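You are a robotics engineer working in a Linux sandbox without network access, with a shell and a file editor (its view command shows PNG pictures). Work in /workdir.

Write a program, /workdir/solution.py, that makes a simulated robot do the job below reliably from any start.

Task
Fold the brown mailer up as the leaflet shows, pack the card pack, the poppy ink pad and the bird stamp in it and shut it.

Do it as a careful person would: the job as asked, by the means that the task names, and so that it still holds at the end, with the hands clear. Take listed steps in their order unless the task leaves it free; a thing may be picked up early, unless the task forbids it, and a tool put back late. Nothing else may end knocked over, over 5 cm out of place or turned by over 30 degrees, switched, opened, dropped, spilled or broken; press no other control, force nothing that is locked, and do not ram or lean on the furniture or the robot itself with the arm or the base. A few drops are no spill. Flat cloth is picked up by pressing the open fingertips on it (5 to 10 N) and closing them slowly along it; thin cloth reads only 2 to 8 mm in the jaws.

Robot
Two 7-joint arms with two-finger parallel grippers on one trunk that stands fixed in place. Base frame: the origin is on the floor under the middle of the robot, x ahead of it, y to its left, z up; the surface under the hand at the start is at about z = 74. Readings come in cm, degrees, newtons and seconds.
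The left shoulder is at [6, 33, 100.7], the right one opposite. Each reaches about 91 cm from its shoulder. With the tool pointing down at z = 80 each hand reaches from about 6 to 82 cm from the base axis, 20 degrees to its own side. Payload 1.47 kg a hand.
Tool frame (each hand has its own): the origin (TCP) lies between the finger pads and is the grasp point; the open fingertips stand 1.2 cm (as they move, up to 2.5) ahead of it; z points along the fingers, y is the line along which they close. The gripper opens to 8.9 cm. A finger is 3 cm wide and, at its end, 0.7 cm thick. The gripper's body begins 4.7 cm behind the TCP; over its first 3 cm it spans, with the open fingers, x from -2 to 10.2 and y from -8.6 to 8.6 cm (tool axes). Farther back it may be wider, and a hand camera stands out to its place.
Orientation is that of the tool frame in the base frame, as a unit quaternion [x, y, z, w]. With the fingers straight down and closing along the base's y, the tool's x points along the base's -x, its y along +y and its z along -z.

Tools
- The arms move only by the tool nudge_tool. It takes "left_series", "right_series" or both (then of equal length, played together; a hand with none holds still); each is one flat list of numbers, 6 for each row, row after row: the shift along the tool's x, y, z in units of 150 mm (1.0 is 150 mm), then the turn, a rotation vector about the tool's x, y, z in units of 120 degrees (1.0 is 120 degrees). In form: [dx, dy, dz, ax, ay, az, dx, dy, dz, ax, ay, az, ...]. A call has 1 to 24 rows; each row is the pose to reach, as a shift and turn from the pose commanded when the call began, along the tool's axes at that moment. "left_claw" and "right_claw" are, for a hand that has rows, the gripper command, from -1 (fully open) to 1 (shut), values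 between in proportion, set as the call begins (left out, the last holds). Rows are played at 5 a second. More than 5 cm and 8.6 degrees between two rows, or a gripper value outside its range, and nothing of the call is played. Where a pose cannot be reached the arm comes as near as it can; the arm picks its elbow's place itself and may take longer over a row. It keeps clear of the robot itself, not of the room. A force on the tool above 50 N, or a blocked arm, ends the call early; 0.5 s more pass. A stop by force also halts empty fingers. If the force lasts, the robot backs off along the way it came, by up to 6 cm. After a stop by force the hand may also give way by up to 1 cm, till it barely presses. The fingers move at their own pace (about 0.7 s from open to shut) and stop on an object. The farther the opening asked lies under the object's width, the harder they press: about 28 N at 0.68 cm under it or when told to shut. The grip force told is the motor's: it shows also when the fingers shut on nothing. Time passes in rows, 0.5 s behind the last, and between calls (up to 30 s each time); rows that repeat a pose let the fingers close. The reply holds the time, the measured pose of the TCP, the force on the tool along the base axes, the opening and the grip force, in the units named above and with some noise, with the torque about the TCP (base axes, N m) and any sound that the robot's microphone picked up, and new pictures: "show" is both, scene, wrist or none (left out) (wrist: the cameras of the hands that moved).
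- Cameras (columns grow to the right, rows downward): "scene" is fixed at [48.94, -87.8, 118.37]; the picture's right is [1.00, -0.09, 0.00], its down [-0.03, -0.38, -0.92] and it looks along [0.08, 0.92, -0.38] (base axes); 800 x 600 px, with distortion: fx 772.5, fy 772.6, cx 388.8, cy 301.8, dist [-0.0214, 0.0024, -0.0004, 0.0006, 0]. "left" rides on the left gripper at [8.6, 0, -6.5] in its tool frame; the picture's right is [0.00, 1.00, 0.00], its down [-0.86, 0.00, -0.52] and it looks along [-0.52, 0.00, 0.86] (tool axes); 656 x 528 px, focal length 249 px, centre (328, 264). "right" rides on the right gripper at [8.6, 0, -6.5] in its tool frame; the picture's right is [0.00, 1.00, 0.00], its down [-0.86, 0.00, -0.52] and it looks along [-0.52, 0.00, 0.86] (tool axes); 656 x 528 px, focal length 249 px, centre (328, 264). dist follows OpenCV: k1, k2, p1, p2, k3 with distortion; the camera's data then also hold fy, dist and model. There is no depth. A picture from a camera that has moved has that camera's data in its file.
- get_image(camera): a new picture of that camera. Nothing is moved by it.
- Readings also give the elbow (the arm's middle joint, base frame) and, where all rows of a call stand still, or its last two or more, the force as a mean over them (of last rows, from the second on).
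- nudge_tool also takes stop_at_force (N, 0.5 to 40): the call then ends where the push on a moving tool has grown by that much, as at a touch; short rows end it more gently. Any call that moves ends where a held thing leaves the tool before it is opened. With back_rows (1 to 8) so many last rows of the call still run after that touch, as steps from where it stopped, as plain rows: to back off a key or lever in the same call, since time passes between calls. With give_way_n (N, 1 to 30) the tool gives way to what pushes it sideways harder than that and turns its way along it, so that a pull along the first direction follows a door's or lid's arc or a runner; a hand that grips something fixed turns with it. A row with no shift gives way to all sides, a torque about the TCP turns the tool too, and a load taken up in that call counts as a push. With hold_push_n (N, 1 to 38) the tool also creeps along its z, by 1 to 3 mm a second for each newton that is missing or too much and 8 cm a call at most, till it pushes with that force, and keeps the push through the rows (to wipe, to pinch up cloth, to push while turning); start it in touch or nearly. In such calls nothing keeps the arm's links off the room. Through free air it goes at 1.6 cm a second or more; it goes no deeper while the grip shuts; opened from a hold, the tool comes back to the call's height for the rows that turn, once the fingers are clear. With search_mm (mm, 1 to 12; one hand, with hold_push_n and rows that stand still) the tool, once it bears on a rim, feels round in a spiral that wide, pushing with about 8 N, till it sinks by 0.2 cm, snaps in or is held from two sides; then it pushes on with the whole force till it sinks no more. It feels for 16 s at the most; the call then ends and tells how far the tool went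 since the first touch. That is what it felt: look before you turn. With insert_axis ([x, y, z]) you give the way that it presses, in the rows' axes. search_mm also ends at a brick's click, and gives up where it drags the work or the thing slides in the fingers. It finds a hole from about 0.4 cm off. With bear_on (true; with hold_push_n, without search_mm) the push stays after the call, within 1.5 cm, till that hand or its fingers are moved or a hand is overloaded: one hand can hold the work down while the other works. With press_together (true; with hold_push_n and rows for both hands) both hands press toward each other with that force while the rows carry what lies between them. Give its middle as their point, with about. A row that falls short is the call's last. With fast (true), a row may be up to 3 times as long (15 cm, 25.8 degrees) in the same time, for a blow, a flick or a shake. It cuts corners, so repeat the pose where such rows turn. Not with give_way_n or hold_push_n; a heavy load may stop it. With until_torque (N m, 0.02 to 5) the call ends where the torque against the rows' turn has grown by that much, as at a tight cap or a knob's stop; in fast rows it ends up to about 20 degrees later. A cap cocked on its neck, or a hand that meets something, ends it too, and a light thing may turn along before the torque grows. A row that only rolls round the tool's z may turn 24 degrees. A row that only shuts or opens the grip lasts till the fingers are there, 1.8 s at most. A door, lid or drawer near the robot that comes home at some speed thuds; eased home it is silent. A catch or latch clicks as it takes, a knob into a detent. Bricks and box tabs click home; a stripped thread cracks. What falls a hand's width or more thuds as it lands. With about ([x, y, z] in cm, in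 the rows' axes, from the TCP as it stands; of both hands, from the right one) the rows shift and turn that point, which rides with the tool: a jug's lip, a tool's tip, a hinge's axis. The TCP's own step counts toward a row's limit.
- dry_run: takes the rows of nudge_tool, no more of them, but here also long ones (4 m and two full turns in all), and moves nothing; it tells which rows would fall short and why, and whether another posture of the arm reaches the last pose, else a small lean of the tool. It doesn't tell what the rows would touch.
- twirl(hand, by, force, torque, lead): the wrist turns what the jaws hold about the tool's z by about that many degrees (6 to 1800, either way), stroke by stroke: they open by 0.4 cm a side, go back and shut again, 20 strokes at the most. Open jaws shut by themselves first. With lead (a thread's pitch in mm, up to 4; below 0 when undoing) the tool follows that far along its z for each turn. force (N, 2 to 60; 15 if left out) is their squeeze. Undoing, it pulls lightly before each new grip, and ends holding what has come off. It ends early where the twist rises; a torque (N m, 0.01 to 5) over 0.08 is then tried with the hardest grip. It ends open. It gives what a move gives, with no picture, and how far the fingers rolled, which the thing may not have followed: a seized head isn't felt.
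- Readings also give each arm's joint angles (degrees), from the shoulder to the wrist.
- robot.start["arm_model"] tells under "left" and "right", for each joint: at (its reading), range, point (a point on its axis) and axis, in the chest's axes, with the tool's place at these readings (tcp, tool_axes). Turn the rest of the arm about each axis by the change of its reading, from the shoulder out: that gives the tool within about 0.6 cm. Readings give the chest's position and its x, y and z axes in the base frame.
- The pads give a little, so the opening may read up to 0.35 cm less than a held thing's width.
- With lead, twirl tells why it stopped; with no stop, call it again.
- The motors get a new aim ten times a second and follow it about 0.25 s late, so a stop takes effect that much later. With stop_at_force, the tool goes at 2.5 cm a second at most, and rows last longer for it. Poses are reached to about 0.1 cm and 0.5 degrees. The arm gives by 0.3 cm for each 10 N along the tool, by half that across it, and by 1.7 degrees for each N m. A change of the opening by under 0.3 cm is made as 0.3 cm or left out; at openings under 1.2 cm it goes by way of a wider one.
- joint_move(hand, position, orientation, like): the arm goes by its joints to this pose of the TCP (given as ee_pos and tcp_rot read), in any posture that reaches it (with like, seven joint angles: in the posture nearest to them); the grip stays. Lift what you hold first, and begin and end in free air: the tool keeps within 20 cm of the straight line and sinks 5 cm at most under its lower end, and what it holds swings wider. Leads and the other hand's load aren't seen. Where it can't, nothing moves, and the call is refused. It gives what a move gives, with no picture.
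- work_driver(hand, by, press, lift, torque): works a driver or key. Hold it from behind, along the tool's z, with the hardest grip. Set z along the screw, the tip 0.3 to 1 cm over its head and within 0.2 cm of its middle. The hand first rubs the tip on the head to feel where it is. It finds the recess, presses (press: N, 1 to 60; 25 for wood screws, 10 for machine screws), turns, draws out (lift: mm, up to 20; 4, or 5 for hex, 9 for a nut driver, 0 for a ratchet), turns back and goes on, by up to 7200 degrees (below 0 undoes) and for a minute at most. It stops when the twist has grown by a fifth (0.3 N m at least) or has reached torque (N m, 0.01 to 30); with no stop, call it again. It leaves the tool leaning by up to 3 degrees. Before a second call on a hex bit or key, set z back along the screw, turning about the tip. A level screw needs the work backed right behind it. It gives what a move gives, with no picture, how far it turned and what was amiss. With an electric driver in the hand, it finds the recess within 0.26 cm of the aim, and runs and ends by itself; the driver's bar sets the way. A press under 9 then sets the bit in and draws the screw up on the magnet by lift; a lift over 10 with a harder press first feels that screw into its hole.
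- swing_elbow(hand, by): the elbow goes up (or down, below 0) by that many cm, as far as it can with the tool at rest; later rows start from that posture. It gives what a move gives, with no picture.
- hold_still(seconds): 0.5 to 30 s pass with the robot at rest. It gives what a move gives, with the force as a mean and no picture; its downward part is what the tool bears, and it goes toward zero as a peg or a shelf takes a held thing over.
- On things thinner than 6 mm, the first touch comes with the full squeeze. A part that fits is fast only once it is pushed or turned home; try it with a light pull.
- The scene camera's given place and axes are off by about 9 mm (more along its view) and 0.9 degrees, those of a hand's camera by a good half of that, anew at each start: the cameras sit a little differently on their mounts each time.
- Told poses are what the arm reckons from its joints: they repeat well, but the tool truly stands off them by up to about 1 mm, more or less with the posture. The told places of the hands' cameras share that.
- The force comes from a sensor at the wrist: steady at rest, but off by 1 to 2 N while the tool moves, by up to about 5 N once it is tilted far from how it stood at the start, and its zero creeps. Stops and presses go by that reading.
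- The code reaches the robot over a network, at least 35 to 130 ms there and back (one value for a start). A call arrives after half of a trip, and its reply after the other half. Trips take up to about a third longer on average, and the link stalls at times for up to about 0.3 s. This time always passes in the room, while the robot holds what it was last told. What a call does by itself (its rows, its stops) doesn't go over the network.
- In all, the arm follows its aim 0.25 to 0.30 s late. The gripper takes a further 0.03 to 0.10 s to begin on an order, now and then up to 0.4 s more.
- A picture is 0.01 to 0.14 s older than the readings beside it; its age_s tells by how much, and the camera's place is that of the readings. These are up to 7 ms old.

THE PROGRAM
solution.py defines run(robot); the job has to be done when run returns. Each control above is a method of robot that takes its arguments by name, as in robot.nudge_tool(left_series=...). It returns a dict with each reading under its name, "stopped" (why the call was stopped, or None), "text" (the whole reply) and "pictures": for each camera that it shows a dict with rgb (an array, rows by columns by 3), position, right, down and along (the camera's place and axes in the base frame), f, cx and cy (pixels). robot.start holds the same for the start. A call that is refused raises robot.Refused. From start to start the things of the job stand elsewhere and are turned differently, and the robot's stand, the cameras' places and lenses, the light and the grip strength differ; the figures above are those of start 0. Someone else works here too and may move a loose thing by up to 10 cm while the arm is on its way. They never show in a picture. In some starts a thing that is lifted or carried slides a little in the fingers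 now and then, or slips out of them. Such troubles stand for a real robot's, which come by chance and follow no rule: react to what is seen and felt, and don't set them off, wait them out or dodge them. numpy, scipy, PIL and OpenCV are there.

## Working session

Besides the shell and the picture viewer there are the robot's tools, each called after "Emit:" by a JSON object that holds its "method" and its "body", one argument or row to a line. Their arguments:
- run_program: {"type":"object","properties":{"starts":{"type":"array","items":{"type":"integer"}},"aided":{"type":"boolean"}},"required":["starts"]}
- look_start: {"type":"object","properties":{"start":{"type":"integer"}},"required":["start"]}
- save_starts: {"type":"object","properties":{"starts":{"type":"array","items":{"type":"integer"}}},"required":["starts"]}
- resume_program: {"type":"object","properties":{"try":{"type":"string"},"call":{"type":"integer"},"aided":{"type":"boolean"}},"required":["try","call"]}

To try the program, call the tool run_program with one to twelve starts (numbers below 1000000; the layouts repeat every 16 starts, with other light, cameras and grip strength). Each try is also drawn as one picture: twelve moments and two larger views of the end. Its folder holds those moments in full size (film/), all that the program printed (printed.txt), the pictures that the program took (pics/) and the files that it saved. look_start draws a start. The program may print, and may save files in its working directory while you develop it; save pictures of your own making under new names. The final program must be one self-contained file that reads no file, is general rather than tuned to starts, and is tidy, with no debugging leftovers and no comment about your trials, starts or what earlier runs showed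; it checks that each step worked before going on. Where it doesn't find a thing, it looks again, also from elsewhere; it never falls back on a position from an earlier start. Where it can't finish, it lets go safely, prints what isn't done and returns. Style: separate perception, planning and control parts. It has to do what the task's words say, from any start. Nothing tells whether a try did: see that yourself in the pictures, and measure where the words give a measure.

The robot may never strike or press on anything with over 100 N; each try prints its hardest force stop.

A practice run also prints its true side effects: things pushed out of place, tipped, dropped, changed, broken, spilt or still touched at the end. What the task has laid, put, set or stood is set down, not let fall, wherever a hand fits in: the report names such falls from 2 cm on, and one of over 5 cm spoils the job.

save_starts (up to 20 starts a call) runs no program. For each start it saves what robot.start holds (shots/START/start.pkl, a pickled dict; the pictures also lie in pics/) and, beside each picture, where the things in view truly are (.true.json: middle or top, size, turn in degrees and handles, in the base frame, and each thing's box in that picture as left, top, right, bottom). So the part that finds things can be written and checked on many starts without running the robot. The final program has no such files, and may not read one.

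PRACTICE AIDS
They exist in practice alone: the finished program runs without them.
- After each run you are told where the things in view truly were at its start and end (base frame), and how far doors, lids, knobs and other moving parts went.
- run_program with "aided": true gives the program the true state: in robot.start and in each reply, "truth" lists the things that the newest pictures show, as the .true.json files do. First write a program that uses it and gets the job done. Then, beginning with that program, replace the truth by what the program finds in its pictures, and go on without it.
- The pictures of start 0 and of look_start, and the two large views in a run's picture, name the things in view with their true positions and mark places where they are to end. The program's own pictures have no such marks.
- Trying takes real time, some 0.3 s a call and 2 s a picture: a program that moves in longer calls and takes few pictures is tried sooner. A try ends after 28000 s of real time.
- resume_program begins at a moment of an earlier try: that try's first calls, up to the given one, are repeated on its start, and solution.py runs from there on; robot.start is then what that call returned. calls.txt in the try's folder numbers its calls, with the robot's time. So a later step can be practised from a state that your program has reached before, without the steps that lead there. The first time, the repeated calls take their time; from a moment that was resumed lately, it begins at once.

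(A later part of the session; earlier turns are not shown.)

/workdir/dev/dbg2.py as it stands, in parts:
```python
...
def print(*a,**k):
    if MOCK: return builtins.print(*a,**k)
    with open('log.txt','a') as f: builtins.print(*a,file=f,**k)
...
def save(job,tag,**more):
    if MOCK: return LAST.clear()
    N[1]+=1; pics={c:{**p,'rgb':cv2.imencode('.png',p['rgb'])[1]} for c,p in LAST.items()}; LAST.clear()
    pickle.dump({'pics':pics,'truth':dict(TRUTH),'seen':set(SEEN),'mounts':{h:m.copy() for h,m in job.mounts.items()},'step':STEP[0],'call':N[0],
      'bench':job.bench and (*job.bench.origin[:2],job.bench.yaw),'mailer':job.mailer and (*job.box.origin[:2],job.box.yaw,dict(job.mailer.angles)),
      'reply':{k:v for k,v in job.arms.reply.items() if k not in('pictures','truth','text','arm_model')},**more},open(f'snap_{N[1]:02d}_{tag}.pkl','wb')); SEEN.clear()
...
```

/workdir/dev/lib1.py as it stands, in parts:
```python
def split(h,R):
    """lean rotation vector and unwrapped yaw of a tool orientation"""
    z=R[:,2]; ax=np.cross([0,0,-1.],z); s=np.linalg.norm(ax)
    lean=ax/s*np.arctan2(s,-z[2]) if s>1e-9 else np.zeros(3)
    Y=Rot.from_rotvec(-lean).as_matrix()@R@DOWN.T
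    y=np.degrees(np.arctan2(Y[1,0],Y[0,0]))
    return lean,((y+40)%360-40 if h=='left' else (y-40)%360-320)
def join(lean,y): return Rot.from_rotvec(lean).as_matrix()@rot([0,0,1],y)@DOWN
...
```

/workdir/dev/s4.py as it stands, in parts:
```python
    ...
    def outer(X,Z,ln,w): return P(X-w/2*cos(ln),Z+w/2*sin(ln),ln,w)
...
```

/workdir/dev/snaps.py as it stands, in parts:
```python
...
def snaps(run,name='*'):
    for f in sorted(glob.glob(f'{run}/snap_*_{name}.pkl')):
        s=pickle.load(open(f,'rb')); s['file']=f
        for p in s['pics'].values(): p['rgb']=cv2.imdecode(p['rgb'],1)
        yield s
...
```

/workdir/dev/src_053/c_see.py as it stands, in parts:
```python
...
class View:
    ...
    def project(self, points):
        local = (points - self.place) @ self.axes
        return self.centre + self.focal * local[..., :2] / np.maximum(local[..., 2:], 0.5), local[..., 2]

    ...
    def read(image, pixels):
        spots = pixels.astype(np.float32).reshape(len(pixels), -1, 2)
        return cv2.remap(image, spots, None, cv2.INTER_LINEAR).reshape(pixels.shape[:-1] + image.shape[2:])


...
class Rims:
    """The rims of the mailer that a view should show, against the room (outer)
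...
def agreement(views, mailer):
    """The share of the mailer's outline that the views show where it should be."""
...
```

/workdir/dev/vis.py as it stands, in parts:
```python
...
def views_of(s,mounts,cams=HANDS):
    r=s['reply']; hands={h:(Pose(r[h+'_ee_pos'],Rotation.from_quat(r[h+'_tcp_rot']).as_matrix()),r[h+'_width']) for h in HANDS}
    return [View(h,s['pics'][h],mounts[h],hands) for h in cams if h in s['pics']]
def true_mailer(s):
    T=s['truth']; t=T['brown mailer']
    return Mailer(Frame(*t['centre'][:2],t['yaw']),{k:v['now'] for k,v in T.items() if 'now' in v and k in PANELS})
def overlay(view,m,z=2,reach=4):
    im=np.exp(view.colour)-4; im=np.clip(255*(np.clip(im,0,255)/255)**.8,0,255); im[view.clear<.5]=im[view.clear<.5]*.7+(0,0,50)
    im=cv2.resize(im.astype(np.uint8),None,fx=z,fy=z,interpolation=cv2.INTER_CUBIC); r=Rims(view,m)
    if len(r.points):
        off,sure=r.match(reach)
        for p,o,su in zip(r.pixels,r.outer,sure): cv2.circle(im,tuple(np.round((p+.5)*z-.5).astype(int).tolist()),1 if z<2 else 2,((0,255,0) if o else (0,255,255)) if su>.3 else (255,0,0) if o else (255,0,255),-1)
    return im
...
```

```bash
cd /workdir && cat > dev/t11.py <<'EOF'
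exec(open('/workdir/dev/vis.py').read())
# python3 dev/t11.py run/snap ... : picture and brown map with the true outline
from PIL import Image
rows=[]
for a in sys.argv[1:]:
    run,sn=a.split('/'); s=[s for s in snaps('runs/'+run,sn) ][0]; m=true_mailer(s); V=views_of(s,s['mounts']); row=[]
    for v in V:
        row+=[overlay(v,m,1),np.dstack([v.brown*255]*3).astype(np.uint8)]; print(a,v.hand,round(agreement([v],m),2),v.mount.round(2))
    rows.append(np.hstack([cv2.resize(t,(328,264),interpolation=cv2.INTER_AREA) for t in row]))
Image.fromarray(np.vstack(rows)).save('v/m.png')
EOF
cat dev/snaps.py | head -20; python3 dev/t11.py 053_start31/snap_01 053_start31/snap_04 053_start42/snap_08
```

```text
import glob,pickle,cv2,numpy as np
def snaps(run,name='*'):
    for f in sorted(glob.glob(f'{run}/snap_*_{name}.pkl')):
        s=pickle.load(open(f,'rb')); s['file']=f
        for p in s['pics'].values(): p['rgb']=cv2.imdecode(p['rgb'],1)
        yield s
def montage(ims,n,path,scale=1):
    ims=[cv2.resize(i,(int(656*scale),int(528*scale)),interpolation=cv2.INTER_AREA) if scale else i for i in ims]
    while len(ims)%n: ims.append(ims[0]*0)
    cv2.imwrite(path,np.vstack([np.hstack(ims[i:i+n]) for i in range(0,len(ims),n)])[...,::-1])Traceback (most recent call last):
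  File "/workdir/dev/t11.py", line 6, in <module>
    run,sn=a.split('/'); s=[s for s in snaps('runs/'+run,sn) ][0]; m=true_mailer(s); V=views_of(s,s['mounts']); row=[]
                           ~~~~~~~~~~~~~~~~~~~~~~~~~~~~~~~~~~~^^^
IndexError: list index out of range
```

View /workdir/v/m.png

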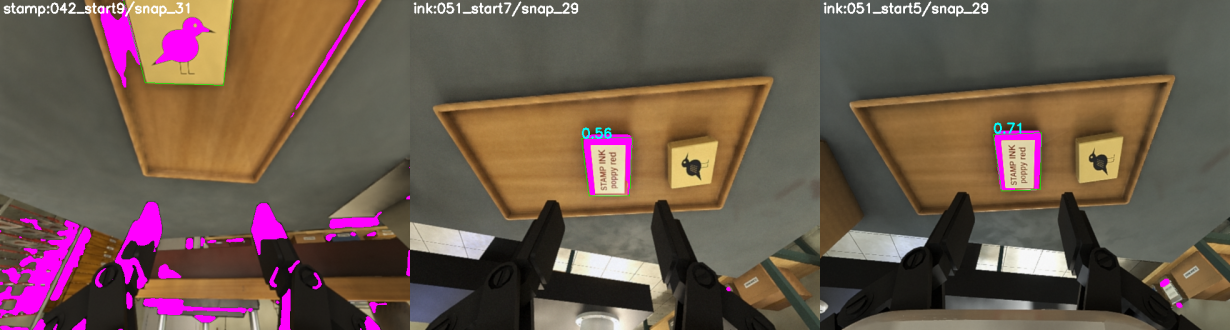

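```bash
cd /workdir && sed -i "s|s=\[s for s in snaps('runs/'+run,sn) \]\[0\]|s=next(s for s in snaps('runs/'+run) if sn in s['file'])|" dev/t11.py && python3 dev/t11.py 053_start31/snap_01 053_start31/snap_04 053_start42/snap_08
```

```text
053_start31/snap_01 left 0.2 [0. 0. 0. 0. 0. 0.]
053_start31/snap_01 right 0.64 [0. 0. 0. 0. 0. 0.]
053_start31/snap_04 left 0.04 [0. 0. 0. 0. 0. 0.]
053_start31/snap_04 right 0.45 [0. 0. 0. 0. 0. 0.]
053_start42/snap_08 left 0.32 [-0.25 -0.35  0.37 -0.09  0.12  0.36]
053_start42/snap_08 right 0.79 [ 0.06 -0.18  1.2   0.49  0.12 -0.06]
```

View /workdir/v/m.png

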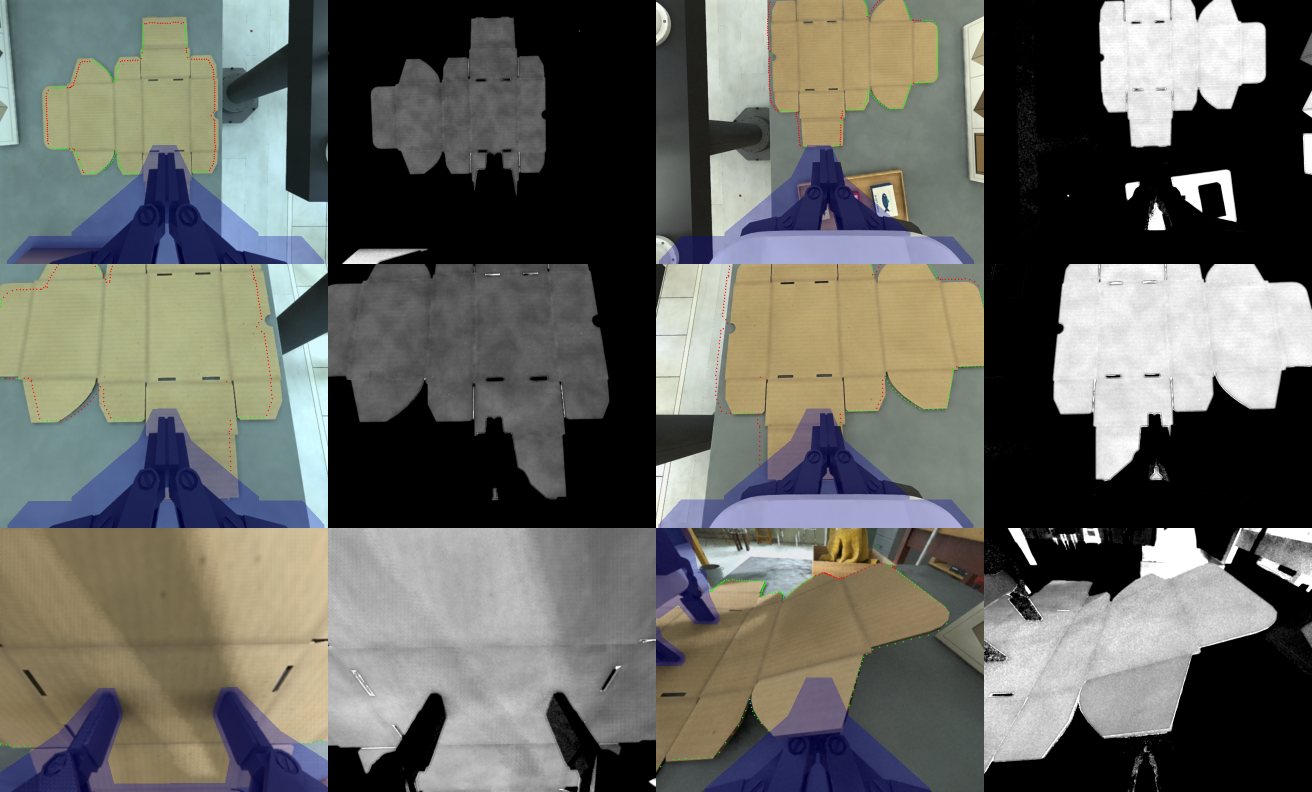

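```bash
cd /workdir && cat > dev/t12.py <<'EOF'
exec(open('/workdir/dev/vis.py').read())
from multiprocessing import Pool
def one(run):
    R={'left':[],'right':[]}
    for s in snaps(run):
        if 'find' in s['file'] or 'abort' in s['file'] or 'brown mailer' not in s['truth']: continue
        m=true_mailer(s)
        if max(abs(v) for v in m.angles.values())>5: continue
        for v in views_of(s,s['mounts']):
            r=Rims(v,m)
            if r.outer.sum()<40: continue
            i,o=(v.read(v.warmth,v.project(r.points[r.outer]+k*r.across[r.outer])[0]) for k in(-1,1.2))
            w=v.warmth[(v.clear>.5)&(v.light>3.5)]
            R[v.hand].append((np.median(i),np.median(o),*np.percentile(w,[15,85])))
    o=run[5:].ljust(12)
    for h,x in R.items():
        x=np.array(x)
        if len(x): o+=f' |{h[0]} card {x[:,0].min():.2f}-{x[:,0].max():.2f} table {x[:,1].min():5.2f} {x[:,1].max():5.2f} d {(x[:,0]-x[:,1]).min():.2f}'
    return o
with Pool(8) as p: print('\n'.join(p.map(one,sorted(glob.glob('runs/05[23]_start*')+glob.glob('runs/048_start*')))))
EOF
nproc; python3 dev/t12.py
```

```text
2
048_start0   |l card 0.71-0.74 table  0.10  0.15 d 0.57 |r card 0.75-0.77 table  0.14  0.28 d 0.48
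048_start1   |l card 0.62-0.63 table  0.00  0.03 d 0.61 |r card 0.71-0.73 table  0.10  0.11 d 0.60
048_start13  |l card 0.73-0.75 table  0.12  0.13 d 0.61 |r card 0.76-0.77 table  0.14  0.16 d 0.61
048_start15  |l card 0.65-0.65 table  0.05  0.06 d 0.59 |r card 0.71-0.71 table  0.11  0.13 d 0.58
048_start7   |l card 0.72-0.73 table  0.11  0.12 d 0.60 |r card 0.69-0.71 table  0.09  0.11 d 0.59
048_start9   |l card 0.70-0.72 table  0.09  0.13 d 0.58 |r card 0.72-0.74 table  0.10  0.12 d 0.61
052_start0   |l card 0.72-0.74 table  0.10  0.15 d 0.57 |r card 0.75-0.77 table  0.14  0.27 d 0.49
052_start10  |l card 0.61-0.62 table  0.02  0.41 d 0.20 |r card 0.40-0.41 table -0.21 -0.19 d 0.59
052_start11  |l card 0.60-0.61 table  0.00  0.01 d 0.59 |r card 0.59-0.61 table -0.00  0.00 d 0.59
052_start12  |l card 0.60-0.62 table -0.01  0.00 d 0.60 |r card 0.72-0.73 table  0.10  0.11 d 0.61
052_start13  |l card 0.73-0.75 table  0.12  0.13 d 0.61 |r card 0.76-0.77 table  0.14  0.16 d 0.61
052_start2   |l card 0.71-0.73 table  0.09  0.17 d 0.54 |r card 0.68-0.70 table  0.06  0.07 d 0.62
052_start3   |l card 0.61-0.65 table  0.03  0.04 d 0.58 |r card 0.63-0.65 table  0.04  0.05 d 0.59
052_start4   |l card 0.81-0.82 table  0.19  0.22 d 0.60 |r card 0.69-0.71 table  0.07  0.18 d 0.52
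053_start17  |l card 0.80-0.81 table  0.20  0.23 d 0.58 |r card 0.73-0.74 table  0.12  0.15 d 0.60
053_start21  |l card 0.70-0.72 table  0.09  0.11 d 0.60 |r card 0.68-0.70 table  0.08  0.11 d 0.58
053_start22  |l card 0.62-0.70 table  0.06  0.08 d 0.55 |r card 0.74-0.76 table  0.11  0.13 d 0.62
053_start23  |l card 0.64-0.64 table  0.03  0.05 d 0.59 |r card 0.64-0.65 table  0.05  0.06 d 0.59
053_start24  |l card 0.68-0.69 table  0.08  0.09 d 0.59 |r card 0.64-0.70 table  0.09  0.11 d 0.54
053_start25  |l card 0.70-0.70 table  0.09  0.10 d 0.60 |r card 0.73-0.74 table  0.11  0.13 d 0.61
053_start30  |l card 0.58-0.60 table -0.03 -0.02 d 0.61 |r card 0.70-0.71 table  0.07  0.09 d 0.61
053_start31  |l card 0.32-0.33 table -0.28 -0.18 d 0.50 |r card 0.59-0.61 table -0.01  0.01 d 0.59
053_start42  |l card 0.48-0.51 table -0.12 -0.10 d 0.60 |r card 0.54-0.55 table -0.08 -0.04 d 0.59
```

```bash
cd /workdir && cat mk.sh && wc -l src/*.py && cat src/a_geo.py
```

```text
#!/bin/bash
# dev build: ./mk.sh ['extra python line' ...]
cd /workdir; (cat src/a_geo.py src/c_see.py src/d_plan.py src/b_ctl.py src/e_job.py dev/dbg2.py; for l in "$@"; do echo "$l"; done) > solution.py; python3 -m py_compile solution.py
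  201 src/a_geo.py
  138 src/b_ctl.py
  374 src/c_see.py
  346 src/d_plan.py
  579 src/e_job.py
 1638 total
from contextlib import suppress
from functools import partial
from itertools import product

import cv2
import numpy as np
from scipy.spatial.transform import Rotation


# ======================================================================
# Geometry
# ======================================================================

HANDS = ("left", "right")
SIDE = {"left": -1, "right": 1}
OTHER = {"left": "right", "right": "left"}
TABLE = 74.0
UP = np.array([0.0, 0.0, 1.0])
TOOL_DOWN = np.diag([-1.0, 1.0, -1.0])


def sin(degrees):
    return np.sin(np.radians(degrees))


def cos(degrees):
    return np.cos(np.radians(degrees))


def unit(vector):
    vector = np.asarray(vector, float)
    return vector / np.linalg.norm(vector)


def turn_about(axis, degrees):
    return Rotation.from_rotvec(unit(axis) * np.radians(degrees)).as_matrix()


def angle_between(first, second):
    return np.degrees(Rotation.from_matrix(first.T @ second).magnitude())


def tip_ahead(opening):
    """How far the fingertips stand ahead of the TCP at this opening."""
    return 5.5 * np.sqrt(1 - ((opening / 2 - 0.9) / 5.5) ** 2) - 2.99


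class Pose:
    """Place and axes of a tool in the base frame."""

    def __init__(self, place, axes):
        self.place = np.asarray(place, float)
        self.axes = axes

    def shifted(self, shift):
        return Pose(self.place + np.asarray(shift, float), self.axes)

    def raised(self, height):
        return self.shifted(UP * height)

    def backed(self, distance):
        return self.shifted(-distance * self.axes[:, 2])

    def turned(self, pivot, axis, degrees):
        turn = turn_about(axis, degrees)
        return Pose(pivot + turn @ (self.place - pivot), turn @ self.axes)

    def pushing(self, force):
        """The aim that makes the yielding arm push with this force from here."""
        force = np.asarray(force, float)
        along = (force @ self.axes[:, 2]) * self.axes[:, 2]
        return self.shifted(0.045 * along + 0.09 * (force - along))

    def tip(self, opening=0.0):
        return self.place + tip_ahead(opening) * self.axes[:, 2]


class Frame:
    """Axes on the table top. For the mailer: origin under the middle of its
    floor, X to the right, Y toward the lid."""

    def __init__(self, x, y, yaw, z=TABLE):
        self.origin = np.array([x, y, z], float)
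        self.yaw = yaw
        self.axes = turn_about(UP, yaw)

    def point(self, *local):
        return self.origin + self.vector(*local)

    def vector(self, *local):
        return self.axes @ np.array(local, float)

    def local(self, point):
        return (np.asarray(point) - self.origin) @ self.axes

    def hand(self, hand, tip, lean=(0, 0), spin=0, opening=0.0):
        """The pose that puts the middle of the fingertips at a local point.

        lean: degrees by which the wrist leans toward local X and Y.
        spin: 0 has the hand's camera toward -Y, 90 toward the other arm.
        """
        tilt = Rotation.from_rotvec(np.radians([-lean[1], lean[0], 0])).as_matrix()
        axes = self.axes @ tilt @ turn_about(UP, 90 - SIDE[hand] * spin) @ TOOL_DOWN
        return Pose(self.point(*tip) - tip_ahead(opening) * axes[:, 2], axes)

    def touch(self, hand, spot, lean=(0, 0), spin=0, opening=0.0):
        """Like hand, but the height is that of the fingers' lowest corner."""
        pose = self.hand(hand, spot, lean, spin, opening)
        return pose.raised(1.5 * abs(pose.axes[2, 0]) + (opening / 2 + 0.7) * abs(pose.axes[2, 1]))


# ======================================================================
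# The mailer
# ======================================================================

CARD = 0.3
HALF_LENGTH = 9.83
HALF_DEPTH = 6.15
EAR_HINGE = 9.49
WING_HINGE = 8.62
WALL = 7.25
LID_HINGE = 13.48
TUCK_HINGE = 25.38
TRAY_FLOOR = 0.4
INK_PAD_RIM = 0.55
GOODS = {"card pack": (8.5, 5.5, 1.6), "poppy ink pad": (7.0, 4.6, 1.6), "bird stamp": (5.0, 4.2, 1.8)}


def mirrored(half):
    return half + [(-x, y) for x, y in reversed(half)]


def tab(y):
    return [(24.83, y - 1.1), (25.05, y - 0.95), (25.05, y + 0.95), (24.83, y + 1.1)]


def panel_table():
    """name: (parent, point on the hinge, hinge axis, outline in the flat blank)."""
    panels = {
        "floor": (None, None, None, mirrored([(HALF_LENGTH, -HALF_DEPTH), (HALF_LENGTH, HALF_DEPTH)])),
        "front wall": ("floor", (0, -HALF_DEPTH), (-1, 0), mirrored(
            [(0.4, -12.35), (0.85, -12.7), (1.05, -13.35), (EAR_HINGE, -13.35), (EAR_HINGE, -HALF_DEPTH)])),
        "back wall": ("floor", (0, HALF_DEPTH), (1, 0), mirrored([(EAR_HINGE, HALF_DEPTH), (EAR_HINGE, LID_HINGE)])),
        "lid": ("back wall", (0, LID_HINGE), (1, 0), mirrored([(WING_HINGE, LID_HINGE), (WING_HINGE, TUCK_HINGE)])),
        "tuck flap": ("lid", (0, TUCK_HINGE), (1, 0), mirrored(
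            [(8.26, TUCK_HINGE), (8.26, 30.2), (7.95, 31.15), (7.25, 31.85), (6.3, 32.14)])),
    }
    ear = [(EAR_HINGE, 6.45), (14.8, 6.45), (15.18, 6.9), (15.18, 11.65), (12.7, 13.0), (EAR_HINGE, 13.22)]
    right = {
        "front ear": ("front wall", EAR_HINGE, [(x, -y) for x, y in reversed(ear)]),
        "back ear": ("back wall", EAR_HINGE, ear),
        "lid wing": ("lid", WING_HINGE, [(WING_HINGE, 13.7), (9.6, 13.8), (10.8, 14.2), (12, 15), (13.3, 16.3),
                                         (14.4, 17.8), (15.1, 19), (15.1, 22.5), (WING_HINGE, 24.85)]),
        "outer wall": ("floor", HALF_LENGTH, [(HALF_LENGTH, -6.25), (17.14, -6.25), (17.14, 6.25), (HALF_LENGTH, 6.25)]),
        "wall top": ("outer wall", 17.14, [(17.14, -5.9), (17.82, -5.9), (17.82, 5.9), (17.14, 5.9)]),
        "inner wall": ("wall top", 17.82, [(17.82, -5.9), (24.83, -5.5), *tab(-3.15), *tab(3.15), (24.83, 5.5),
                                           (17.82, 5.9)]),
    }
    for hand, side in SIDE.items():
        for name, (parent, hinge, outline) in right.items():
            parent = f"{hand} {parent}" if parent in right else parent
            panels[f"{hand} {name}"] = (parent, (side * hinge, 0), (0, -side),
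                                        [(side * x, y) for x, y in outline[::side]])
    return panels


PANELS = panel_table()


def fold(angles):
    """name: (turn, shift) that takes a point of the flat blank to its folded place."""
    placed = {}
    for name, (parent, hinge, axis, _) in PANELS.items():
        if parent is None:
            placed[name] = (np.eye(3), np.zeros(3))
            continue
        turn = turn_about((*axis, 0), angles.get(name, 0.0))
        pivot = np.array([*hinge, CARD / 2])
        outer, shift = placed[parent]
        placed[name] = (outer @ turn, outer @ (pivot - turn @ pivot) + shift)
    return placed


class Mailer:
    """Where the mailer stands and how far each of its creases is folded."""

    def __init__(self, frame, angles=None):
        self.frame = frame
        self.angles = dict.fromkeys(PANELS, 0.0) | (angles or {})

    def moved(self, x=0.0, y=0.0, yaw=0.0):
        old = self.frame
        return Mailer(Frame(old.origin[0] + x, old.origin[1] + y, old.yaw + yaw), self.angles)

    def folded(self, angles):
        return Mailer(self.frame, self.angles | angles)

    def placed(self):
        """Turns and shifts that take each panel of the flat blank into the base frame."""
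        turns, shifts = zip(*fold(self.angles).values())
        return self.frame.axes @ np.array(turns), np.array(shifts) @ self.frame.axes.T + self.frame.origin
```

```bash
cd /workdir && cat src/c_see.py
```

```text
# ======================================================================
# Perception
# ======================================================================

NAMES = list(PANELS)
MAP_ORIGIN = np.array([-26.0, -15.0])
MAP_SCALE = 20


def panel_map():
    """The number of the panel at each spot of the flat blank, -1 beside it."""
    numbers = np.full((50 * MAP_SCALE, 52 * MAP_SCALE), -1, np.int16)
    for number, (*_, outline) in enumerate(PANELS.values()):
        cv2.fillPoly(numbers, [np.round((np.array(outline) - MAP_ORIGIN) * MAP_SCALE).astype(np.int32)], number)
    return numbers


def panel_rims(spacing=0.6):
    """Spots along the panels' rims in the flat blank: panel number, place, direction, way outward."""
    rims = []
    for number, (*_, outline) in enumerate(PANELS.values()):
        corners = np.column_stack([outline, np.full(len(outline), CARD / 2)])
        for first, second in zip(corners, np.roll(corners, -1, axis=0)):
            along = unit(second - first)
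            count = int(np.linalg.norm(second - first) / spacing)
            rims += [(number, first + (second - first) * (k + 0.5) / count, along, np.cross(along, UP))
                     for k in range(count)]
    return [np.array(column) for column in zip(*rims)]


def hangs_on(name, hinge):
    return name is not None and (name == hinge or hangs_on(PANELS[name][0], hinge))


PANEL_MAP = panel_map()
RIM_PANEL, RIM_PLACE, RIM_ALONG, RIM_OUTWARD = panel_rims()
MOVES_WITH = {hinge: np.array([hangs_on(name, hinge) for name in NAMES]) for hinge in NAMES}


def hand_outline(opening, own):
    """Corner lists, in the tool frame, of convex pieces that cover a hand."""
    def slab(x_from, x_to, y_from, y_to, z):
        return [(x, y, z) for x in (x_from, x_to) for y in (y_from, y_to)]

    tip, pad = tip_ahead(opening), opening / 2
    pieces = [slab(-2, 2.4, -5.3, 5.3, -4.5) + slab(-4.7, 4, -5.3, 5.3, -10)]
    for side in (-1, 1):
        root = slab(-1.5, 1.5, side * pad, side * (pad + 1.6), tip - 3.4)
        pieces.append(root + slab(-1.5, 1.5, side * pad, side * (pad + 0.8), tip))
        pieces.append(root + slab(-1.5, 1.5, side * pad / 2, side * (pad + 4.2), tip - 6.5))
    if not own:
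        pieces.append(slab(-4.7, 4.7, -5.3, 5.3, -10) + slab(-5, 5, -5, 5, -32))
        pieces.append(slab(7, 10.5, -1.8, 1.8, -5.5) + slab(3, 11.5, -1.8, 1.8, -13))
    return [np.array(piece) for piece in pieces]


class View:
    """A hand camera's picture. mount is the camera's shift and turn from its
    told place; hands maps each hand to its pose and opening."""

    def __init__(self, hand, picture, mount, hands):
        self.hand, self.mount = hand, mount
        self.told = Pose(picture["position"], np.column_stack([picture[key] for key in ("right", "down", "along")]))
        self.focal, self.centre = picture["f"], np.array([picture["cx"], picture["cy"]])
        self.colour = np.log(cv2.GaussianBlur(picture["rgb"].astype(np.float32), (0, 0), 0.7) + 4)
        self.warmth = self.colour[..., 0] - self.colour[..., 2]
        self.brown = np.clip((self.warmth - 0.15) / 0.5, 0, 1)
        self.light = self.colour[..., :2].mean(axis=2)
        self.update()
        hidden = np.zeros(self.light.shape, np.uint8)
        for name, (pose, opening) in hands.items():
            for piece in hand_outline(opening, own=name == hand):
                pixels, depth = self.project(piece @ pose.axes.T + pose.place)
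                if depth.max() > 0:
                    cv2.fillConvexPoly(hidden, cv2.convexHull(pixels.astype(np.int32)), 1)
        self.clear = 1 - cv2.dilate(hidden, np.ones((13, 13), np.uint8)).astype(np.float32)

    def update(self):
        self.place = self.told.place + self.told.axes @ self.mount[:3]
        self.axes = self.told.axes @ Rotation.from_rotvec(np.radians(self.mount[3:])).as_matrix()

    def project(self, points):
        local = (points - self.place) @ self.axes
        return self.centre + self.focal * local[..., :2] / np.maximum(local[..., 2:], 0.5), local[..., 2]

    def rays(self, pixels):
        """Directions through the pixels, one unit long along the camera's axis."""
        return np.concatenate([(pixels - self.centre) / self.focal, np.ones_like(pixels[..., :1])], -1) @ self.axes.T

    @staticmethod
    def read(image, pixels):
        spots = pixels.astype(np.float32).reshape(len(pixels), -1, 2)
        return cv2.remap(image, spots, None, cv2.INTER_LINEAR).reshape(pixels.shape[:-1] + image.shape[2:])


def first_hits(view, pixels, turns, shifts):
    """How deep the mailer lies behind each pixel; infinite beside it."""
    starts = np.einsum("pi,pij->pj", view.place - shifts, turns)[:, None]
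    rays = view.rays(pixels) @ turns
    depth = (CARD / 2 - starts[..., 2]) / np.where(np.abs(rays[..., 2]) > 1e-6, rays[..., 2], 1e-6)
    spots = (starts[..., :2] + depth[..., None] * rays[..., :2] - MAP_ORIGIN) * MAP_SCALE
    spots = np.clip(spots + 0.5, 0, np.array(PANEL_MAP.shape[::-1]) - 1).astype(int)
    hit = (PANEL_MAP[spots[..., 1], spots[..., 0]] == np.arange(len(turns))[:, None]) & (depth > 0)
    return np.where(hit, depth, np.inf).min(axis=0)


class Rims:
    """The rims of the mailer that a view should show, against the room (outer)
    or against card that lies farther off."""

    def __init__(self, view, mailer):
        turns, shifts = mailer.placed()
        own = turns[RIM_PANEL]
        points, along, outward = (np.einsum("nij,nj->ni", own, column) for column in (RIM_PLACE, RIM_ALONG, RIM_OUTWARD))
        points += shifts[RIM_PANEL]
        across = np.cross(along, points - view.place)
        across *= np.sign((across * outward).sum(1))[:, None] / np.linalg.norm(across, axis=1)[:, None]
        pixels, depth = view.project(points)
        normals = (across @ view.axes)[:, :2]
        stretch = np.linalg.norm(normals, axis=1)
        normals /= stretch[:, None]
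        front = first_hits(view, pixels, turns, shifts)
        behind = np.min([first_hits(view, view.project(points + gap * across)[0], turns, shifts)
                         for gap in (0.3, 0.6)], axis=0)
        faces = own[:, :, 2]
        points += faces * np.sign((faces * across).sum(1))[:, None] * CARD / 2
        pixels = view.project(points)[0]
        sight = np.abs((along * (points - view.place)).sum(1)) / np.linalg.norm(points - view.place, axis=1)
        keep = (depth > 3) & (front > depth - 0.4) & (behind > depth + 1.5) & (sight < 0.97)
        keep &= view.read(view.clear, pixels) > 0.99
        self.view = view
        self.panels, self.points, self.across = RIM_PANEL[keep], points[keep], across[keep]
        self.pixels, self.normals, self.outer = pixels[keep], normals[keep], np.isinf(behind[keep])
        self.scale = view.focal / (depth * stretch)[keep]

    def steps(self, reach):
        """How much the picture looks like each rim at whole pixels' distances from it."""
        offsets = np.arange(-reach - 2, reach + 3)
        line = self.pixels[:, None] + offsets[None, :, None] * self.normals[:, None]
        sideways = (self.normals[:, ::-1] * (1.5, -1.5))[:, None]
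        brown, light = (sum(self.view.read(image, line + k * sideways) for k in (-1, 0, 1)) / 3
                        for image in (self.view.brown, self.view.light))
        brown, light = ((row[:, :-4] + row[:, 1:-3] - row[:, 3:-1] - row[:, 4:]) / 2 for row in (brown, light))
        clear = self.view.read(self.view.clear, line[:, 2:-2]) > 0.99
        return np.where(self.outer[:, None], brown, np.abs(light) * 2) * clear

    def match(self, reach):
        """How many pixels farther out each rim is seen, and how surely (0 to 1)."""
        steps = self.steps(reach + 1)
        middle = steps[:, 1:-1]
        offsets = np.arange(-reach, reach + 1)
        peaks = np.where((middle >= steps[:, :-2]) & (middle >= steps[:, 2:]), np.minimum(middle, 0.6), 0)
        best = (peaks * (1 - 0.6 * (offsets / reach) ** 2)).argmax(axis=1)
        before, top, after = (steps[np.arange(len(best)), best + k] for k in range(3))
        finer = np.clip((after - before) / np.maximum(4 * top - 2 * before - 2 * after, 1e-6), -0.5, 0.5)
        sure = np.clip((peaks[np.arange(len(best)), best] - 0.1) / 0.4, 0, 1)
        return offsets[best] + finer, sure

    def slopes(self, mailer, hinges):
        """Pixels that each rim moves outward per cm or degree of the mailer's x, y
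        and yaw, of the hinges, and of the camera's mount."""
        def turning(axis, pivot):
            return np.radians((np.cross(axis, self.points - pivot) * self.across).sum(1))

        turns, shifts = mailer.placed()
        columns = [self.across[:, 0], self.across[:, 1], turning(UP, mailer.frame.origin)]
        for name in hinges:
            number, (_, hinge, axis, _) = NAMES.index(name), PANELS[name]
            pivot = turns[number] @ (*hinge, CARD / 2) + shifts[number]
            columns.append(turning(turns[number] @ (*axis, 0), pivot) * MOVES_WITH[name][self.panels])
        columns += [-self.across @ axis for axis in self.view.axes.T]
        columns += [-turning(axis, self.view.place) for axis in self.view.axes.T]
        return np.column_stack(columns) * self.scale[:, None]


def search_place(views, mailer, reach, swing):
    """The mailer, moved and turned to where its outline best parts brown from the rest."""
    for step, turn_step in ((2.0, 6.0), (0.7, 2.0)):
        shifts = np.mgrid[-reach:reach + 0.1:step, -reach:reach + 0.1:step, 0:1].reshape(3, -1).T
        yaws = np.arange(-swing, swing + 0.1, turn_step)
        scores = np.zeros((len(yaws), len(shifts)))
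        for view in views:
            rims = Rims(view, mailer)
            points, across = rims.points[rims.outer][::3], rims.across[rims.outer][::3]
            pairs = np.array([points - step * across, points + step * across]) - mailer.frame.origin
            for number, yaw in enumerate(yaws if len(points) else []):
                pixels, _ = view.project(pairs @ turn_about(UP, yaw).T + mailer.frame.origin + shifts[:, None, None])
                brown, clear = view.read(view.brown, pixels), view.read(view.clear, pixels)
                scores[number] += ((brown[:, 0] - brown[:, 1]) * clear.prod(axis=1)).sum(axis=1)
        best_yaw, best_shift = np.unravel_index(scores.argmax(), scores.shape)
        mailer = mailer.moved(*shifts[best_shift, :2], yaws[best_yaw])
        reach, swing = 1.4 * step, turn_step
    return mailer


def fit_mailer(views, mailer, doubts, reaches=(14, 10, 7, 5, 4, 3, 3), calibrate=False):
    """Fits the mailer's place, the hinges in doubts (name: degrees of doubt) and, if
    asked, the cameras' mounts to the rims in the views."""
    hinges = list(doubts)
    size = 3 + len(hinges)
    prior = np.array([2, 2, 6, *doubts.values()] + ([0.5] * 3 + [0.6] * 3) * 2, float) ** -2
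    gone = np.zeros(size + 12)
    free = size + 12 * calibrate
    for reach in reaches:
        normal, pull = np.diag(prior), -prior * gone
        for view in views:
            rims = Rims(view, mailer)
            if not len(rims.points):
                continue
            offsets, sure = rims.match(reach)
            weights = 0.25 * sure * np.where(rims.outer, 1, 0.5) / (1 + (offsets / (0.4 * reach)) ** 2)
            slopes = rims.slopes(mailer, hinges)
            used = np.r_[:size, size + 6 * HANDS.index(view.hand) + np.arange(6)]
            normal[np.ix_(used, used)] += slopes.T @ (slopes * weights[:, None])
            pull[used] += slopes.T @ (weights * offsets)
        change = np.zeros_like(gone)
        change[:free] = np.linalg.solve(normal[:free, :free], pull[:free])
        gone += change
        mailer = mailer.moved(*change[:3]).folded({name: mailer.angles[name] + more
                                                   for name, more in zip(hinges, change[3:])})
        for hand, mount in {view.hand: view.mount for view in views}.items():
            mount += change[size + 6 * HANDS.index(hand):][:6]
        for view in views:
            view.update()
    return mailer


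def agreement(views, mailer):
    """The share of the mailer's outline that the views show where it should be."""
    found = []
    for view in views:
        rims = Rims(view, mailer)
        if len(rims.points):
            found += list(rims.steps(3).max(axis=1)[rims.outer] > 0.3)
    return sum(found) / max(len(found), 40)


def search_angle(views, mailer, hinge, doubt):
    """The mailer with this hinge at the angle whose rims the views show best."""
    def score(angle):
        total = -0.5 * ((angle - mailer.angles[hinge]) / doubt) ** 2
        for view in views:
            rims = Rims(view, mailer.folded({hinge: angle}))
            if len(rims.points):
                total += (np.clip(rims.steps(3).max(axis=1), 0, 0.5) - 0.25)[MOVES_WITH[hinge][rims.panels]].sum()
        return total

    angles = mailer.angles[hinge] + np.arange(-2.5, 2.51, 0.2) * doubt
    return mailer.folded({hinge: max(angles, key=score)})


def track_mailer(views, mailer, doubts):
    """The mailer as the views show it, starting from a guess, or None. doubts
    holds, in degrees, how little is known of the hinges that were just worked."""
    all_doubts = dict.fromkeys(NAMES[1:], 2.0) | doubts
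    found = []
    for moved in (False, True):
        guess = search_place(views, mailer, 12, 24) if moved else mailer
        for hinge, doubt in doubts.items():
            guess = search_angle(views, guess, hinge, doubt)
        guess = fit_mailer(views, guess, all_doubts)
        found.append((agreement(views, guess), moved, guess))
        if found[-1][0] > 0.8:
            break
    share, _, best = max(found)
    return best if share > 0.6 else None


def refind_mailer(views, mailer, hinges):
    """Like track_mailer, for a mailer that may have been pushed and whose hinges may stand at any angle."""
    found = []
    for moved in (False, True):
        guess = search_place(views, mailer, 16, 48) if moved else mailer
        for hinge in hinges:
            guess = search_angle(views, guess.folded({hinge: 55}), hinge, 24)
        guess = track_mailer(views, guess, dict.fromkeys(hinges, 6))
        found += [(agreement(views, guess), moved, guess)] if guess else []
    return max(found)[2] if found else None


def find_table_edge(views, mailer):
    """Axes on the table's front edge: the straight step in colour nearest to the mailer's middle."""
    middle = mailer.frame.origin
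    ahead, aside = np.arange(-32, 4, 0.1), np.arange(-36, 36.1, 1.5)
    found = []
    for yaw in np.arange(-100, -79.9, 0.5):
        frame = Frame(middle[0], middle[1], yaw)
        points = middle + aside[:, None, None] * frame.axes[:, 0] + ahead[:, None] * frame.axes[:, 1]
        steps, counts = 0, 0
        for view in views:
            pixels, _ = view.project(points)
            colour = view.read(view.colour, pixels)
            bare = (view.read(view.clear, pixels) > 0.99) & (view.read(view.brown, pixels) < 0.4)
            valid = bare[:, :-12] & bare[:, 12:]
            steps += (np.minimum(np.abs(colour[:, 4:-8] - colour[:, 8:-4]).max(axis=2), 0.5) * valid).sum(axis=0)
            counts += valid.sum(axis=0)
        found.append(steps / (counts + 20))
    found = np.array(found)
    best = found.max(axis=0)
    if best.max() < 0.15:
        return None
    last = np.flatnonzero(best > 0.7 * best.max())[-1]
    place = last - best[last::-1][:10].argmax()
    yaw = -100 + 0.5 * found[:, place].argmax()
    return Frame(*Frame(middle[0], middle[1], yaw).point(0, ahead[place + 6], 0)[:2], yaw)


def spots(image, least):
    """Where the image stands out by this much from what lies round it."""
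    return (cv2.morphologyEx(image, cv2.MORPH_TOPHAT, np.ones((49, 49), np.uint8)) > least).astype(np.uint8)


def looks(view, name):
    """How one of the goods shows in any light: marks that may be its middle (the dark animal
    or the red rim), a shade that rises by 1 or more onto its light face, and that face's size."""
    redness, size = view.colour[..., 0] - view.colour[..., 1], np.array(GOODS[name][:2])
    if name == "poppy ink pad":
        return cv2.dilate(spots(redness, 0.6), np.ones((3, 3), np.uint8)), -redness / 0.4, size - 2 * INK_PAD_RIM
    return cv2.medianBlur(spots(-view.light, 0.6), 7), view.light / 0.4 - redness / 0.15, size


def face_scores(view, shade, size, places, yaws, margin):
    """How well the shade shows all four sides of level rectangles at these places and yaws."""
    shares = np.linspace(-0.85, 0.85, 7)
    rim = np.array([(end, share, 0) for end in (-1, 1) for share in shares]
                   + [(share, end, 0) for end in (-1, 1) for share in shares])
    pairs = rim * (*size / 2, 0) + np.multiply.outer((-margin, margin), np.trunc(rim))
    scores = []
    for yaw in yaws:
        pixels, _ = view.project(places[:, None, None] + pairs @ turn_about(UP, yaw).T)
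        inner, outer = np.moveaxis(view.read(shade, pixels), 1, 0)
        clear = view.read(view.clear, pixels).prod(axis=1)
        sides = (np.clip(inner - outer, -0.5, 1) * clear + 0.3 * (1 - clear)).reshape(len(places), 4, -1).mean(axis=2)
        scores.append(0.6 * sides.mean(axis=1) + 0.4 * sides.min(axis=1))
    return np.array(scores)


def fit_face(view, shade, size, spot):
    """How well a level rectangle near this spot fits the shade, and its axes."""
    def around(middle, reach, count):
        return middle + np.array([(x, y, 0) for x, y in product(np.linspace(-reach, reach, count), repeat=2)])

    places, yaws = around(spot, (size[0] - 3.5) / 2, 13), np.arange(0, 180, 7)
    scores = face_scores(view, shade, size, places, yaws, 0.35)
    turn, shift = np.unravel_index(scores.argmax(), scores.shape)
    places, yaws = around(places[shift], 0.6, 9), yaws[turn] + np.linspace(-10, 10, 9)
    scores = face_scores(view, shade, size, places, yaws, 0.25)
    weights = np.maximum(scores - scores.max() + 0.03, 0)
    x, y, z = np.average(places, 0, weights.sum(axis=0))
    return scores.max(), Frame(x, y, np.average(yaws, 0, weights.sum(axis=1)), z)


def bears_animal(view, face, size):
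    """Whether this face is light at its corners and dark in its middle."""
    corners = np.array([face.point(*size * shares, 0) for shares in product((-0.4, 0.4), repeat=2)])
    corner, middle = (np.median(view.read(view.light, view.project(points)[0]))
                      for points in (corners, 0.85 * face.origin + 0.15 * corners))
    return corner - middle > 0.6


def find_thing(view, name, level):
    """The axes of one of the goods that lies with its foot at this level, or None."""
    marks, shade, size = looks(view, name)
    _, _, stats, _ = cv2.connectedComponentsWithStats(marks * (view.clear > 0.5))
    fits = [(0.75, None)]
    for area, ray in zip(stats[1:, cv2.CC_STAT_AREA], view.rays(stats[1:, :2] + (stats[1:, 2:4] - 1) / 2)):
        depth = (level + GOODS[name][2] - view.place[2]) / min(ray[2], -1e-6)
        if depth < 60 and 0.7 < area * (depth / view.focal) ** 2 < 40:
            score, face = fit_face(view, shade, size, view.place + depth * ray)
            if name == "poppy ink pad" or bears_animal(view, face, size):
                fits.append((score, Frame(*face.origin[:2], face.yaw, level)))
    return max(fits, key=lambda fit: fit[0])[1]
```

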